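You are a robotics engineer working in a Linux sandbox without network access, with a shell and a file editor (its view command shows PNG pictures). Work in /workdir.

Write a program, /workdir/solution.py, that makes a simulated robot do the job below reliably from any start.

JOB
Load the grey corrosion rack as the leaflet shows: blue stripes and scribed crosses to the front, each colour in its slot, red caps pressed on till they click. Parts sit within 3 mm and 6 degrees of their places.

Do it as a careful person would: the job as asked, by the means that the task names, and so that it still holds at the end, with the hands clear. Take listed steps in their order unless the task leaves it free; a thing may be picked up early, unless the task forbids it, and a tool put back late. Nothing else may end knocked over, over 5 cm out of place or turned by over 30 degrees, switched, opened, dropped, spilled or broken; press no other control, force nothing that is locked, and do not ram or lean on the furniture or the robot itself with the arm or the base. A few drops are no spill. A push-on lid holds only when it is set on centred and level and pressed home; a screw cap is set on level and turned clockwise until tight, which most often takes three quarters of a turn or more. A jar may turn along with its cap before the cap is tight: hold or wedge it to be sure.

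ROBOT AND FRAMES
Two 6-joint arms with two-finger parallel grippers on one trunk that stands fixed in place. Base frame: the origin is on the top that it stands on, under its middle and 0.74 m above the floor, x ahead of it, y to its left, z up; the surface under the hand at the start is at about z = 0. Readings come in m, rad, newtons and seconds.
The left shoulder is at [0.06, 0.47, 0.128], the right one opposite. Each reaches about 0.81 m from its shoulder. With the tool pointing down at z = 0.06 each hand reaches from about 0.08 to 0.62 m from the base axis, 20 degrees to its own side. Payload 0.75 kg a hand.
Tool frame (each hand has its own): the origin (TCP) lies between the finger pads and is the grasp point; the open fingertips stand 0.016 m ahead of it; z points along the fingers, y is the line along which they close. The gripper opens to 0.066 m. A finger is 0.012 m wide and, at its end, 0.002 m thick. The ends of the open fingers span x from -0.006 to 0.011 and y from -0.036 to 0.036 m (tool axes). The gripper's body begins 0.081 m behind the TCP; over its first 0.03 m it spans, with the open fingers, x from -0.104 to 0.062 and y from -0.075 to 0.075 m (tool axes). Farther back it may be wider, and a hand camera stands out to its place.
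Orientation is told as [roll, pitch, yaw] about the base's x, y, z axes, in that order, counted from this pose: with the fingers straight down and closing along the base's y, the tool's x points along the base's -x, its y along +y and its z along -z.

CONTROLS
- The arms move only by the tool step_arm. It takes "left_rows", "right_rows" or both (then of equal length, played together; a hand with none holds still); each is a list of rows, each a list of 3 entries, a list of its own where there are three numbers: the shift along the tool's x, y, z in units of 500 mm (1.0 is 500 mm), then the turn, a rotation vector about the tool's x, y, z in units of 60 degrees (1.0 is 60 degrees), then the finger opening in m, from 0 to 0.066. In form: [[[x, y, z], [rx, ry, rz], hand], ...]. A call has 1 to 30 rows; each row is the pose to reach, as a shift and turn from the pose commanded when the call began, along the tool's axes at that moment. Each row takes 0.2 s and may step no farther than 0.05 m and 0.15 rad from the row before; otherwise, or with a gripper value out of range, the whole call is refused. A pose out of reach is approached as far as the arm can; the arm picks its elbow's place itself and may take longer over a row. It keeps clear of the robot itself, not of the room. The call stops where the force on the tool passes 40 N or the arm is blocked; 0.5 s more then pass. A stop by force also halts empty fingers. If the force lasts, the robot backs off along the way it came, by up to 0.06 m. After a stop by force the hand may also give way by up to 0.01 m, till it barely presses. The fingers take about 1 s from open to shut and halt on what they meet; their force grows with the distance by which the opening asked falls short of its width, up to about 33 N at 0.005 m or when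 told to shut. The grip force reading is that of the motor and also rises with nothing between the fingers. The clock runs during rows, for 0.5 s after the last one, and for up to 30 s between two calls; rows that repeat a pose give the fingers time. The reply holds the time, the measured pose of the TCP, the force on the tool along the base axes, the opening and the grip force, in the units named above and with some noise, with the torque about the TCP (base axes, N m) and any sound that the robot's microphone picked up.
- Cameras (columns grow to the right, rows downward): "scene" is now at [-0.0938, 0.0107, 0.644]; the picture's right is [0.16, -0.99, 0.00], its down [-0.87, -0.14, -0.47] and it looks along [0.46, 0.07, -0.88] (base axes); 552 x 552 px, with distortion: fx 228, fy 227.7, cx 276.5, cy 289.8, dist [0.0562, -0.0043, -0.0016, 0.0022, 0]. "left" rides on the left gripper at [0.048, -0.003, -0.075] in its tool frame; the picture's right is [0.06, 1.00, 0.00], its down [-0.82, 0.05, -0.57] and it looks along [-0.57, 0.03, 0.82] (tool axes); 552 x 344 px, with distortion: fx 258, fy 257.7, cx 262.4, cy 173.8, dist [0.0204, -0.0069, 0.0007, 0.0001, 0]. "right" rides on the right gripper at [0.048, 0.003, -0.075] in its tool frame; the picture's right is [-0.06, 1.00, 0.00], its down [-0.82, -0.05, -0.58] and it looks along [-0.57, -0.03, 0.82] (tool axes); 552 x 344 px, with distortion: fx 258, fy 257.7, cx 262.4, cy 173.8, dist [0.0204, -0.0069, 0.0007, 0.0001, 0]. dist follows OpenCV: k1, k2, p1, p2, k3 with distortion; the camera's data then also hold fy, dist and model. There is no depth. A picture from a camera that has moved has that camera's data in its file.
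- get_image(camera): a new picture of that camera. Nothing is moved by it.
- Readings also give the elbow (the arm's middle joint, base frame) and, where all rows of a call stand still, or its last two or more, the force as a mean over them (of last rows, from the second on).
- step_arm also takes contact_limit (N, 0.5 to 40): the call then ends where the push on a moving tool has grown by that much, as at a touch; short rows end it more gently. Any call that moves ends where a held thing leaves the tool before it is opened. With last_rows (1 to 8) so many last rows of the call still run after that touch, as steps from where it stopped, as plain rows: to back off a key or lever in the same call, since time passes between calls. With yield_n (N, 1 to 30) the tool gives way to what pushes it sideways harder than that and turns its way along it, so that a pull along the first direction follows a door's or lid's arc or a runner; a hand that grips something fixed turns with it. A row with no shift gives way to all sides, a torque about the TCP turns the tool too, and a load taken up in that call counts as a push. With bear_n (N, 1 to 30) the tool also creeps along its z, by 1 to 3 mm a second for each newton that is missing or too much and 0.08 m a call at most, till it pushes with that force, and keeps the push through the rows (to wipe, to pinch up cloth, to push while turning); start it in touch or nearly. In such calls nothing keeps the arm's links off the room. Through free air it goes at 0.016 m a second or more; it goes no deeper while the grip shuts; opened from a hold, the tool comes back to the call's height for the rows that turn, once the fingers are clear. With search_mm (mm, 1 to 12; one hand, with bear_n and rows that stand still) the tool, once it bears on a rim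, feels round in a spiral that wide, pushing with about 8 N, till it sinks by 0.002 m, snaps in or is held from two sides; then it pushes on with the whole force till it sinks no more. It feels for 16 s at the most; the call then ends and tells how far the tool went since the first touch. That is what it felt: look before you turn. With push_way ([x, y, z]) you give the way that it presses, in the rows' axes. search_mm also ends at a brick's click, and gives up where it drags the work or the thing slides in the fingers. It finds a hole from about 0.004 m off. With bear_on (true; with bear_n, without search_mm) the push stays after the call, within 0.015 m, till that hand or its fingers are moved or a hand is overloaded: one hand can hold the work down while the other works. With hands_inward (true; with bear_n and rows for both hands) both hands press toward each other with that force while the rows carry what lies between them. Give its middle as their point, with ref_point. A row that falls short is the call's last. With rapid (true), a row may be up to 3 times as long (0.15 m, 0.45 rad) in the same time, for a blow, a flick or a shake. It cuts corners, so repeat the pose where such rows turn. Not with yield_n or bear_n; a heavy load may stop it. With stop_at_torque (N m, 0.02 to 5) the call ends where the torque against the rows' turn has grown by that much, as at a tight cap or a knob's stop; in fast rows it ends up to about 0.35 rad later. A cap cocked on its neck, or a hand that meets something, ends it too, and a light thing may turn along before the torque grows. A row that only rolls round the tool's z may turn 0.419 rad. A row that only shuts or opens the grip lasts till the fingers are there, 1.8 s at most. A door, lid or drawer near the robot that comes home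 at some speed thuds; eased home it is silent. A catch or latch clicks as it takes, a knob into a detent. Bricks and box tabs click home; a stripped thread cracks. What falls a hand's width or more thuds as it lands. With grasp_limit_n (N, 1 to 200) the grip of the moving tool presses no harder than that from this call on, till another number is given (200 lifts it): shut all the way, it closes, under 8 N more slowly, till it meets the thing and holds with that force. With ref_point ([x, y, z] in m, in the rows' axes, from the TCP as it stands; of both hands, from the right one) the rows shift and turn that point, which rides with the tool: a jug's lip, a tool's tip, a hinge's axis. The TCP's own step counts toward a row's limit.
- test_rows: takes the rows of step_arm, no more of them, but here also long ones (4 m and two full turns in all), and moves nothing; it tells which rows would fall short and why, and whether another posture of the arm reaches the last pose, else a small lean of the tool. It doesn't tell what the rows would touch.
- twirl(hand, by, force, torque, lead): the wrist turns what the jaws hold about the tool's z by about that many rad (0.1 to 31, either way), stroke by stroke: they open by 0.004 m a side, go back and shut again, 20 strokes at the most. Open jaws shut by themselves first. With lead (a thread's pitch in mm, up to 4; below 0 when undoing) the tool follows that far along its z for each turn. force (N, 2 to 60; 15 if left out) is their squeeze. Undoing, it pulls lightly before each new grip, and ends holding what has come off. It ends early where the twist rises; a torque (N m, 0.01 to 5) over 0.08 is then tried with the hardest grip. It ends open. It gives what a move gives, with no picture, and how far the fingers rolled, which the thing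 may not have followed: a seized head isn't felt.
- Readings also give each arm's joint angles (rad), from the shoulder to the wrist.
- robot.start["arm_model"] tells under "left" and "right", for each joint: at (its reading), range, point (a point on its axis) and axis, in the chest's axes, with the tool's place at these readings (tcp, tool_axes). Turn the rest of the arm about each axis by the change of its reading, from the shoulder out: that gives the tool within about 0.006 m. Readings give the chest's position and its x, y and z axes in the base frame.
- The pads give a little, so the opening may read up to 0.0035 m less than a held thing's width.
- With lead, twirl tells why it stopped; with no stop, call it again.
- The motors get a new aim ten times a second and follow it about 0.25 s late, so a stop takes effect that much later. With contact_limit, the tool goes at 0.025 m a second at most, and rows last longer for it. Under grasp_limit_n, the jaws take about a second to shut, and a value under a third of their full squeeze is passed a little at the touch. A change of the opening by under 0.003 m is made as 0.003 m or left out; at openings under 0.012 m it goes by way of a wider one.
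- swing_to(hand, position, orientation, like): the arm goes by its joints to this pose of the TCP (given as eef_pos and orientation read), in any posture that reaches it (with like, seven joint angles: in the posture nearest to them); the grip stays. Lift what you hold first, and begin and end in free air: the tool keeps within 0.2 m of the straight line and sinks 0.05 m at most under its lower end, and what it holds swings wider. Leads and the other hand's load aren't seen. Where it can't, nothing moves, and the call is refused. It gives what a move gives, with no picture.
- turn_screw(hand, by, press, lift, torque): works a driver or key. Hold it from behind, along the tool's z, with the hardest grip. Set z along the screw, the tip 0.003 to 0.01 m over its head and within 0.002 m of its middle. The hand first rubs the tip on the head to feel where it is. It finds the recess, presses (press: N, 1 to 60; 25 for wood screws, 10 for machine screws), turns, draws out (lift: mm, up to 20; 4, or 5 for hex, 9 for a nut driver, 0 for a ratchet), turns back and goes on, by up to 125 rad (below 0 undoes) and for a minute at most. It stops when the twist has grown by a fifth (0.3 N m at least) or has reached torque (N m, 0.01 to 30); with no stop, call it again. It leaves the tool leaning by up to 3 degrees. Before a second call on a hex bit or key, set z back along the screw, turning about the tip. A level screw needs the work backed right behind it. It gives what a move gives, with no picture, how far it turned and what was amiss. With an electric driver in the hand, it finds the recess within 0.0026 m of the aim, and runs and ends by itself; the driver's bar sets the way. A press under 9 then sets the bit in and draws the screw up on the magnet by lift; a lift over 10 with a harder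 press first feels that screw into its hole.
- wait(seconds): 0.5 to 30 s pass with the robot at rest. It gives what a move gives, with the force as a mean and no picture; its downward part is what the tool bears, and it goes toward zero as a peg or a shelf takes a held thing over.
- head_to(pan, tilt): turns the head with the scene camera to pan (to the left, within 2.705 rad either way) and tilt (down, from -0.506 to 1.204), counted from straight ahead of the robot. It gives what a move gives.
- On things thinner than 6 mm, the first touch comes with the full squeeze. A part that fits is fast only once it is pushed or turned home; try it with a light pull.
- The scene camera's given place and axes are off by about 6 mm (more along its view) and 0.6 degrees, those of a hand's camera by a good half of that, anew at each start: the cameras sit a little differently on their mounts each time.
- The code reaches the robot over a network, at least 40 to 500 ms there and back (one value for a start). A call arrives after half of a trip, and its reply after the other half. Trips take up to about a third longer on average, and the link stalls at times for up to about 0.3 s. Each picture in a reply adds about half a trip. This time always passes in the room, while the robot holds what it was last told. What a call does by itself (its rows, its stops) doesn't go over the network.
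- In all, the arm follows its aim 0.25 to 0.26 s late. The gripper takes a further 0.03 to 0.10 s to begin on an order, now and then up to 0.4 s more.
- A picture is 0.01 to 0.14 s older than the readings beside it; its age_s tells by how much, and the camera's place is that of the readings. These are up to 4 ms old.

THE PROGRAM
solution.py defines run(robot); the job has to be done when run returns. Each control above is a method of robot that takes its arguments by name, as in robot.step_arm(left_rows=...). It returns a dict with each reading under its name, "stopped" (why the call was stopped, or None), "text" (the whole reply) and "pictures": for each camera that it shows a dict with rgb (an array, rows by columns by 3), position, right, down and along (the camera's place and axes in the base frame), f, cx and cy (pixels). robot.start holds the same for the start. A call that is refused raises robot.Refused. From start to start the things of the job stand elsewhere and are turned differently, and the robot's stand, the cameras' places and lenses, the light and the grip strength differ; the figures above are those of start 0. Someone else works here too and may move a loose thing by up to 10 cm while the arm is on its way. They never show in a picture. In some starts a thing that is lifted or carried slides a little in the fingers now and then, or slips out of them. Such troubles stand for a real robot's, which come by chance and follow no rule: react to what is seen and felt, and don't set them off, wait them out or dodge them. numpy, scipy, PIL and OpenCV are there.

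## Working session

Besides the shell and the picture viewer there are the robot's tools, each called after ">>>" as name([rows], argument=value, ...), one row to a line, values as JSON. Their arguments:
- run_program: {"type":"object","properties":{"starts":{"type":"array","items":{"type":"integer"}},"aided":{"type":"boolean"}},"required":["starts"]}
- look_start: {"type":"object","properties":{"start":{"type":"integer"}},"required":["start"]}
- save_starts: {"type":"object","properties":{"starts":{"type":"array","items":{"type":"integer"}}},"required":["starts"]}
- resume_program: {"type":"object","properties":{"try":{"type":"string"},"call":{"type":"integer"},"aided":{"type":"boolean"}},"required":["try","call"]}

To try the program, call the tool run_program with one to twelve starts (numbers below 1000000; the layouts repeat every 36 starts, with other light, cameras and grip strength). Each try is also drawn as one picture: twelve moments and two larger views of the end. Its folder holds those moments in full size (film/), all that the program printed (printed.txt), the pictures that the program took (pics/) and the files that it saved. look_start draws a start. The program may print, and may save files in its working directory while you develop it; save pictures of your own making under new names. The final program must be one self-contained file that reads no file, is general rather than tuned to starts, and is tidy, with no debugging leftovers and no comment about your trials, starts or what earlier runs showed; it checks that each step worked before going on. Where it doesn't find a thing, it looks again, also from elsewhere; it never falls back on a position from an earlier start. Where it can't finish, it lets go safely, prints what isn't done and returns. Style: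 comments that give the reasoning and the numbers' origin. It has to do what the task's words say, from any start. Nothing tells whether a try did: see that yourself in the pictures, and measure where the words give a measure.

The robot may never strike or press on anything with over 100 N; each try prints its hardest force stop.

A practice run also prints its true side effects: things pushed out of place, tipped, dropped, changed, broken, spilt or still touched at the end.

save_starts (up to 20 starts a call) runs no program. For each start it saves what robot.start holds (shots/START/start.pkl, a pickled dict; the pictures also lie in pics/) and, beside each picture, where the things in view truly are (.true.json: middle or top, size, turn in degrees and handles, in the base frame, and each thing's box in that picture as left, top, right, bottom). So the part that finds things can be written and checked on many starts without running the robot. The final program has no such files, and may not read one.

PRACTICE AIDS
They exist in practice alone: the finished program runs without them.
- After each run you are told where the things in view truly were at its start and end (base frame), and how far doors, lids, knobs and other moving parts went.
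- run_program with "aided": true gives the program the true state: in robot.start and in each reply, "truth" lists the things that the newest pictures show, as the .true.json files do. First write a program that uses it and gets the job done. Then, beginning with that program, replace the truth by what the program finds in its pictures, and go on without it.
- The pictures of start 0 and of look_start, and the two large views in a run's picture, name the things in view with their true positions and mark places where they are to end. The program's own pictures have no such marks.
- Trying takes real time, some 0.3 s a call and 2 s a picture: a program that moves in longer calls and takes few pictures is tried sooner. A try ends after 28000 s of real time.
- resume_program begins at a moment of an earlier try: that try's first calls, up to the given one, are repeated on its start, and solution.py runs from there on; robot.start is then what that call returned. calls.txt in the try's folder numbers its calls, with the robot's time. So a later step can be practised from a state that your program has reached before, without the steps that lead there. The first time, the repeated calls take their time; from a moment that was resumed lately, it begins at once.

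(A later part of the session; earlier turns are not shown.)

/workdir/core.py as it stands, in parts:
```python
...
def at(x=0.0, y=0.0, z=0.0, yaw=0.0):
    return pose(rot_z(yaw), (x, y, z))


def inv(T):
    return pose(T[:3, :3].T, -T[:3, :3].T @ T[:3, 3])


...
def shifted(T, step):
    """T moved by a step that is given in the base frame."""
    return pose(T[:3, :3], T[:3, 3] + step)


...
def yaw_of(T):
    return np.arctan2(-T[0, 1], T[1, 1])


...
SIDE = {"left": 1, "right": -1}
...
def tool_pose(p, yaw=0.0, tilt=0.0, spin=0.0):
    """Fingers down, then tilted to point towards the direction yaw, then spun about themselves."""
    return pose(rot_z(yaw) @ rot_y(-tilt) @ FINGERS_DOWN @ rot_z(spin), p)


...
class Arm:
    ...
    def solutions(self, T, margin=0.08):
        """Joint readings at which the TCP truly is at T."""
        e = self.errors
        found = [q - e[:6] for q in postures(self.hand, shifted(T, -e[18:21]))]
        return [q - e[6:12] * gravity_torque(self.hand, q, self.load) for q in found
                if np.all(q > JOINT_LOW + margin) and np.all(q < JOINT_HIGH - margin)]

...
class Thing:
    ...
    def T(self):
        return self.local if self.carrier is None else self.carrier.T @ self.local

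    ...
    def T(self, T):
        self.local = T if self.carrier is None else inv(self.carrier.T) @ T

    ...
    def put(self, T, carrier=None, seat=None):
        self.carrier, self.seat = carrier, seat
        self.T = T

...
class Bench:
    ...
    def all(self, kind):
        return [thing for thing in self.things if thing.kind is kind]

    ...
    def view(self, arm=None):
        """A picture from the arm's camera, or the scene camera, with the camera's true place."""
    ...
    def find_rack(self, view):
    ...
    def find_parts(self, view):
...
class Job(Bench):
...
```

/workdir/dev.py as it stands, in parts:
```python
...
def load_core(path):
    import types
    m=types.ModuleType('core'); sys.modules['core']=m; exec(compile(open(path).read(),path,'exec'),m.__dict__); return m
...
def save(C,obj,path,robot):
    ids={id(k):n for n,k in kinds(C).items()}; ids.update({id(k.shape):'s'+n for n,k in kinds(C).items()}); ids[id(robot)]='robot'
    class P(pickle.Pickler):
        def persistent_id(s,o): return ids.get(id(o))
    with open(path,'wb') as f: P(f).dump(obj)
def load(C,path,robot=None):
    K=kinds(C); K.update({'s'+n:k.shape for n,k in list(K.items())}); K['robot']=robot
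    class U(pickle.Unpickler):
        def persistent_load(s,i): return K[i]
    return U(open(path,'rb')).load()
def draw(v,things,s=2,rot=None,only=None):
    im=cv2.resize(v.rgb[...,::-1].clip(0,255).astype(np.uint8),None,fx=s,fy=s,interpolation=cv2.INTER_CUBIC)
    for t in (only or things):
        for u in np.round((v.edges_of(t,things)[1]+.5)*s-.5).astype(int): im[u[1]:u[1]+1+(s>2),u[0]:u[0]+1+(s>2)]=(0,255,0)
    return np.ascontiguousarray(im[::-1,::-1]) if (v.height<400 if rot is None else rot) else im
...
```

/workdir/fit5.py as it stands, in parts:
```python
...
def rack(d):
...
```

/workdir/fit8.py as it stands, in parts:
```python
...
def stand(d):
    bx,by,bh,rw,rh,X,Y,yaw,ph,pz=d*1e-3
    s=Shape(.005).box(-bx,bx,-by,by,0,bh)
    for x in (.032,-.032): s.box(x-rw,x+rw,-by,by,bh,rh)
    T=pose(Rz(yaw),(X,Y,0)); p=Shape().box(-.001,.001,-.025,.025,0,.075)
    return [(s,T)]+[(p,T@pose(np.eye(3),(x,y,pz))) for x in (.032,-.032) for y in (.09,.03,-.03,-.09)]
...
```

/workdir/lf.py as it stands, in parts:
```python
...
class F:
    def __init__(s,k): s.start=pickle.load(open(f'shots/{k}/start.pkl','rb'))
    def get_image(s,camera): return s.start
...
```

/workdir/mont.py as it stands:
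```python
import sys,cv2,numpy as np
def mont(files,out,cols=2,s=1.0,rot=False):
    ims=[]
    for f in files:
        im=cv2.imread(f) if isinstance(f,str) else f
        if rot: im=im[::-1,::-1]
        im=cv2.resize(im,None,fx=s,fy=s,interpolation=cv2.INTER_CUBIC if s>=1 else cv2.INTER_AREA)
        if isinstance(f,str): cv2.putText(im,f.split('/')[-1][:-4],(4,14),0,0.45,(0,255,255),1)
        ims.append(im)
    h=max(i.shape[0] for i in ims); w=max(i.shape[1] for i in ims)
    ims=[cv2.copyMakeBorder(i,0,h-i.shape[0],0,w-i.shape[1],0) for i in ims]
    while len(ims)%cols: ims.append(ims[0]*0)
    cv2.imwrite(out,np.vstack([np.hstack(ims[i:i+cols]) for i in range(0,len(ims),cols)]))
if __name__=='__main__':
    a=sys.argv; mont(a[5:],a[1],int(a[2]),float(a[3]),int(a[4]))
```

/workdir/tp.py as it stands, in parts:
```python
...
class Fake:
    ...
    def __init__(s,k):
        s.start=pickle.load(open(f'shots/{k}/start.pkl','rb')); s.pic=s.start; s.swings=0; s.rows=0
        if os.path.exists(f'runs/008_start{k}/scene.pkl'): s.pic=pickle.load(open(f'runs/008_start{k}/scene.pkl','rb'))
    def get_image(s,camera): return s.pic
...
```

```bash
cd /workdir && cat > mklay.py <<'E'
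"""Build truth-based layouts (v/lay/K.pkl) for the offline planner test."""
from dev import *
import json
from mont import mont
C=load_core('core.py'); os.makedirs('v/lay',exist_ok=True)
class F:
    def __init__(s,k):
        s.start=s.pic=pickle.load(open(f'shots/{k}/start.pkl','rb'))
        if os.path.exists(f'runs/008_start{k}/scene.pkl'): s.pic=pickle.load(open(f'runs/008_start{k}/scene.pkl','rb'))
    def get_image(s,camera): return s.pic
for k in map(int,sys.argv[1:]):
    tr={}
    for kk in (k,k+36,k+72):
      for f in glob.glob(f'shots/{kk}/pics/*.true.json'):
        for t in json.load(open(f))['things']: tr[t['name'],tuple(t['centre'])]=t
    by=lambda n:[t for t in tr.values() if t['name']==n]
    r=F(k); j=C.Job(r)
    if r.pic is not r.start:
        for a in j.arms: a.q=a.solutions(C.tool_pose((0.25, 0.55 * C.SIDE[a.hand], 0.28)))[0]
    v=j.view(); j.find_rack(v); j.find_parts(v)
    P=np.array([t['centre'] for t in by('scribed panel')]); old=j.stand.T
    sy=np.radians(by('scribed panel')[0]['yaw']+90)
    if len(P)==8: j.stand.T=C.at(*P.mean(0)[:2],0,sy)
    tb=np.array([t['centre'] for t in by('measuring tube')]); ty=np.radians(by('measuring tube')[0]['yaw']+90); oldt=j.tray.T
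    if len(tb)==2: j.tray.T=C.at(*tb.mean(0)[:2],0,ty)@C.at(-.082)
    d=[x for x in ((j.stand.T-old)[:3,3],(j.tray.T-oldt)[:3,3]) if np.linalg.norm(x)<.04]; d=np.mean(d,0) if d else np.zeros(3)
    j.rack.T=C.shifted(j.rack.T,d); L=j.all(C.LEAFLET)[0]; L.T=C.shifted(L.T,d)
    for b,t in zip(j.all(C.BAR),by('slotted bar')): b.put(C.at(*t['centre'][:2],0,np.radians(t['yaw']+90)))
    for b,t in zip(j.all(C.FUNNEL),by('fog funnel')):
        if t['tilt']<5: b.put(C.at(*t['centre'][:2],t['centre'][2]-.036))
        else: print('lying',t,[f.T[:3,2] for f in j.all(C.FUNNEL)])
    rel=C.inv(j.rack.T)@L.T
    print(k,len(P),len(tb),len(by('slotted bar')),len(by('fog funnel')),'rack',(j.rack.T[:2,3]*1e3).round(),round(np.degrees(C.yaw_of(j.rack.T))),'leaf',(L.T[:2,3]*1e3).round(),round(np.degrees(C.yaw_of(L.T))),'caps',*[(c.local[:3,3]*1e3).round().astype(int).tolist() for c in j.all(C.CAP)],'bars',*[[round(x*1e3) for x in t['centre'][:2]]+[int(t['yaw']+90)] for t in by('slotted bar')],flush=True)
    for a in j.arms: a.reply=None
    save(C,j,f'v/lay/{k}.pkl',r)
E
(python mklay.py $(seq 0 17) > v/tp0.txt 2>&1 &) ; python mklay.py $(seq 18 35) > v/tp1.txt 2>&1; sleep 15; cat v/tp0.txt v/tp1.txt | cut -c1-250
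```

```text
0 8 2 2 2 rack [362.  96.] 1 leaf [526.   7.] 2 caps [-83, 74, 10] [-82, 25, 10] bars [429, 463, -5] [513, 424, -2]
1 10 2 2 3 rack [362.   0.] 0 leaf [574.   4.] 0 caps [-95, 69, 17] [-79, 26, 10] bars [333, 360, -23] [476, 316, 5]
2 8 2 2 2 rack [309. -55.] 0 leaf [456.  16.] -1 caps [-80, 26, 10] [-80, 74, 10] bars [379, 317, -4] [450, 267, 5]
3 8 2 2 2 rack [ 360. -105.] -1 leaf [ 547. -105.] 0 caps [-81, 18, 17] [-86, 92, 17] bars [411, 228, 3] [507, 187, 3]
4 8 2 2 2 rack [ 358. -104.] 0 leaf [ 525. -174.] -6 caps [293, -345, 0] [285, -387, 7] bars [403, 310, -11] [516, 220, 15]
5 8 2 2 2 rack [359.  95.] 0 leaf [527.  35.] 0 caps [-80, 28, 10] [-104, 90, 17] bars [428, 420, -1] [535, 496, 156]
6 8 2 2 2 rack [360.  -5.] 0 leaf [541.  31.] 5 caps [-81, 27, 10] [269, -174, 7] bars [423, 413, 180] [506, 349, -4]
7 8 2 2 2 rack [ 359. -106.] 1 leaf [ 548. -213.] -3 caps [-76, 23, 17] [-81, 74, 10] bars [424, 267, 5] [687, 153, 206]
8 8 2 2 2 rack [362.  90.] 1 leaf [551.  26.] -1 caps [-77, 15, 17] [287, -82, 7] bars [410, 428, -3] [517, 342, -4]
9 8 2 2 2 rack [ 359. -106.] 0 leaf [550. -59.] 6 caps [-72, 24, 17] [286, -290, 7] bars [183, 256, 160] [467, 271, 175]
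10 8 2 2 2 rack [360.  99.] 1 leaf [559. 103.] -3 caps [-99, 14, 17] [-80, 75, 10] bars [416, 419, -1] [488, 468, -8]
11 8 2 2 2 rack [ 365. -101.] -1 leaf [478.  -3.] -1 caps [-94, 55, 17] [255, -290, 7] bars [372, 256, 2] [485, 232, -8]
12 8 2 2 2 rack [ 362. -105.] 0 leaf [ 556. -106.] -1 caps [-81, 75, 10] [-85, 32, 17] bars [424, 242, 6] [525, 234, -8]
13 8 2 2 2 rack [ 360. -105.] 0 leaf [ 503. -125.] -4 caps [-79, 75, 10] [-80, 27, 10] bars [335, 218, 11] [553, 259, 184]
14 8 2 2 2 rack [361. -53.] 0 leaf [548. -50.] -8 caps [262, -333, 7] [247, -252, 7] bars [175, 40, 172] [556, 273, -74]
15 8 2 2 2 rack [311.  47.] -1 leaf [500.  65.] -7 caps [-79, 73, 10] [-98, 39, 17] bars [373, 397, 2] [436, 373, -1]
16 8 2 2 2 rack [362.  -7.] 1 leaf [539. -83.] 6 caps [-89, 45, 17] [290, -204, 7] bars [393, 401, 179] [505, 372, -8]
17 8 2 2 2 rack [ 361. -105.] -1 leaf [538. -26.] 2 caps [281, -286, 7] [-72, 28, 17] bars [397, 246, -2] [495, 221, 10]
18 8 2 2 2 rack [357.  -4.] 0 leaf [ 504. -122.] 2 caps [294, -175, 7] [-81, 25, 10] bars [442, 305, 0] [572, 341, 15]
19 8 2 2 2 rack [359. -55.] -1 leaf [ 542. -141.] -2 caps [-102, 25, 17] [-104, 89, 17] bars [398, 341, 179] [570, 260, -3]
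20 8 2 2 2 rack [ 360. -105.] 0 leaf [ 515. -108.] 0 caps [-90, 104, 17] [-84, 33, 17] bars [390, 216, 11] [538, 255, 3]
21 8 2 2 2 rack [ 360. -104.] 0 leaf [ 564. -105.] -2 caps [273, -306, 7] [-86, 24, 17] bars [421, 258, -17] [637, 264, 34]
22 8 2 2 2 rack [ 360. -105.] 0 leaf [530. -45.] -1 caps [-93, 36, 17] [270, -299, 7] bars [423, 245, 2] [496, 242, 5]
23 8 2 2 2 rack [309. -56.] 0 leaf [520.  -6.] -1 caps [-80, 65, 17] [-84, 21, 17] bars [331, 357, 180] [470, 264, 180]
24 8 2 2 2 rack [309. -56.] -1 leaf [520. -58.] 1 caps [-65, 97, 17] [-80, 26, 10] bars [385, 342, 0] [536, 347, 9]
25 8 2 2 2 rack [ 361. -105.] 0 leaf [ 544. -130.] 2 caps [308, -319, 0] [-85, 20, 17] bars [431, 272, 0] [593, 252, 158]
26 8 2 2 2 rack [ 361. -104.] 0 leaf [494. -88.] -15 caps [359, -428, 7] [335, -332, 7] bars [430, 268, -1] [481, 237, 0]
27 8 2 2 1 rack [358. -55.] 0 leaf [546.  23.] 8 caps [-80, 106, 17] [-79, 27, 10] bars [378, 294, 6] [484, 274, -1]
28 8 2 2 2 rack [360.  -5.] 0 leaf [422. 183.] -1 caps [-91, 88, 17] [-78, 25, 10] bars [425, 325, 0] [608, 380, 117]
29 8 2 2 2 rack [ 359. -104.] 0 leaf [ 492. -212.] -9 caps [267, -347, 7] [292, -388, 0] bars [395, 265, -13] [605, 169, 234]
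30 8 2 2 2 rack [361.  93.] 0 leaf [536. 114.] -1 caps [-101, 25, 17] [202, -114, 7] bars [418, 405, -3] [495, 458, 183]
lying {'name': 'fog funnel', 'centre': [0.459, -0.319, 0.016], 'size': [0.054, 0.054, 0.072], 'yaw': -44.0, 'tilt': 70, 'foot_top_z': [-0.032, 0.064]} [array([0., 0., 1.]), array([0.3, 0.9, 0.3])]
31 8 2 2 2 rack [ 358. -109.] 0 leaf [ 563. -165.] 0 caps [-91, 59, 17] [-80, 23, 17] bars [432, 416, 264] [539, 249, 255]
32 8 2 2 2 rack [310.  46.] 0 leaf [477. -94.] 3 caps [-78, 26, 10] [203, -133, 7] bars [381, 378, 4] [550, 327, -1]
33 8 2 2 2 rack [361.  -3.] 0 leaf [ 516. -128.] 0 caps [-82, 16, 17] [-73, 81, 17] bars [450, 332, 9] [654, 348, -34]
34 8 2 2 2 rack [359. -56.] 0 leaf [489. 134.] -13 caps [-79, 26, 10] [237, -243, 0] bars [405, 279, 1] [522, 259, -12]
35 8 2 2 2 rack [ 360. -106.] 0 leaf [ 502. -169.] -3 caps [-79, 39, 17] [278, -279, 7] bars [456, 222, -8] [658, 206, 155]
```

```bash
cd /workdir && cat > sv.py <<'E'
from dev import *
from mont import mont
C=load_core('core.py'); ims=[]
class F:
    def __init__(s,k):
        s.start=s.pic=pickle.load(open(f'shots/{k}/start.pkl','rb'))
        if os.path.exists(f'runs/008_start{k}/scene.pkl'): s.pic=pickle.load(open(f'runs/008_start{k}/scene.pkl','rb'))
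    def get_image(s,camera): return s.pic
for k in map(int,sys.argv[1:]):
    r=F(k); j=load(C,f'v/lay/{k}.pkl',r); print(k,np.degrees(C.yaw_of(j.tray.T)),j.tray.T[:2,3]*1e3)
    j=C.Job(r)
    if r.pic is not r.start:
        for a in j.arms: a.q=a.solutions(C.tool_pose((0.25, 0.55 * C.SIDE[a.hand], 0.28)))[0]
    v=j.view(); j.find_rack(v); print(np.array(j.find_parts(v))*10,np.degrees(C.yaw_of(j.tray.T)),j.tray.T[:2,3]*1e3)
    ims.append(draw(v,j.things)[330:830,200:1100])
mont(ims,'v/a.png',2,.8)
E
python sv.py 4 14 26 29
```

```text
4 -1.0 [ 370.  -430.6]
[12.6 10.5 12.4 12.1 17.1 16.4 12.2 12.1] -0.12287853699064198 [652.4 -53.2]
14 1.0 [ 337.  -352.4]
[16.6 10.8 14.8 13.9 17.8 14.2 12.4 12.3] -83.23365663271204 [736.1  63. ]
26 3.0000000000000004 [ 444.6 -450.8]
[ 9.7  9.8 13.8 11.9 19.  18.5 13.  11.7] -12.40948524234225 [934.2  34.3]
29 7.0 [ 377.6 -398.5]
[12.   9.9 12.4  5.6 18.8 17.5 12.7 11.7] -0.4677809135925325 [ 767.4 -122.1]
```

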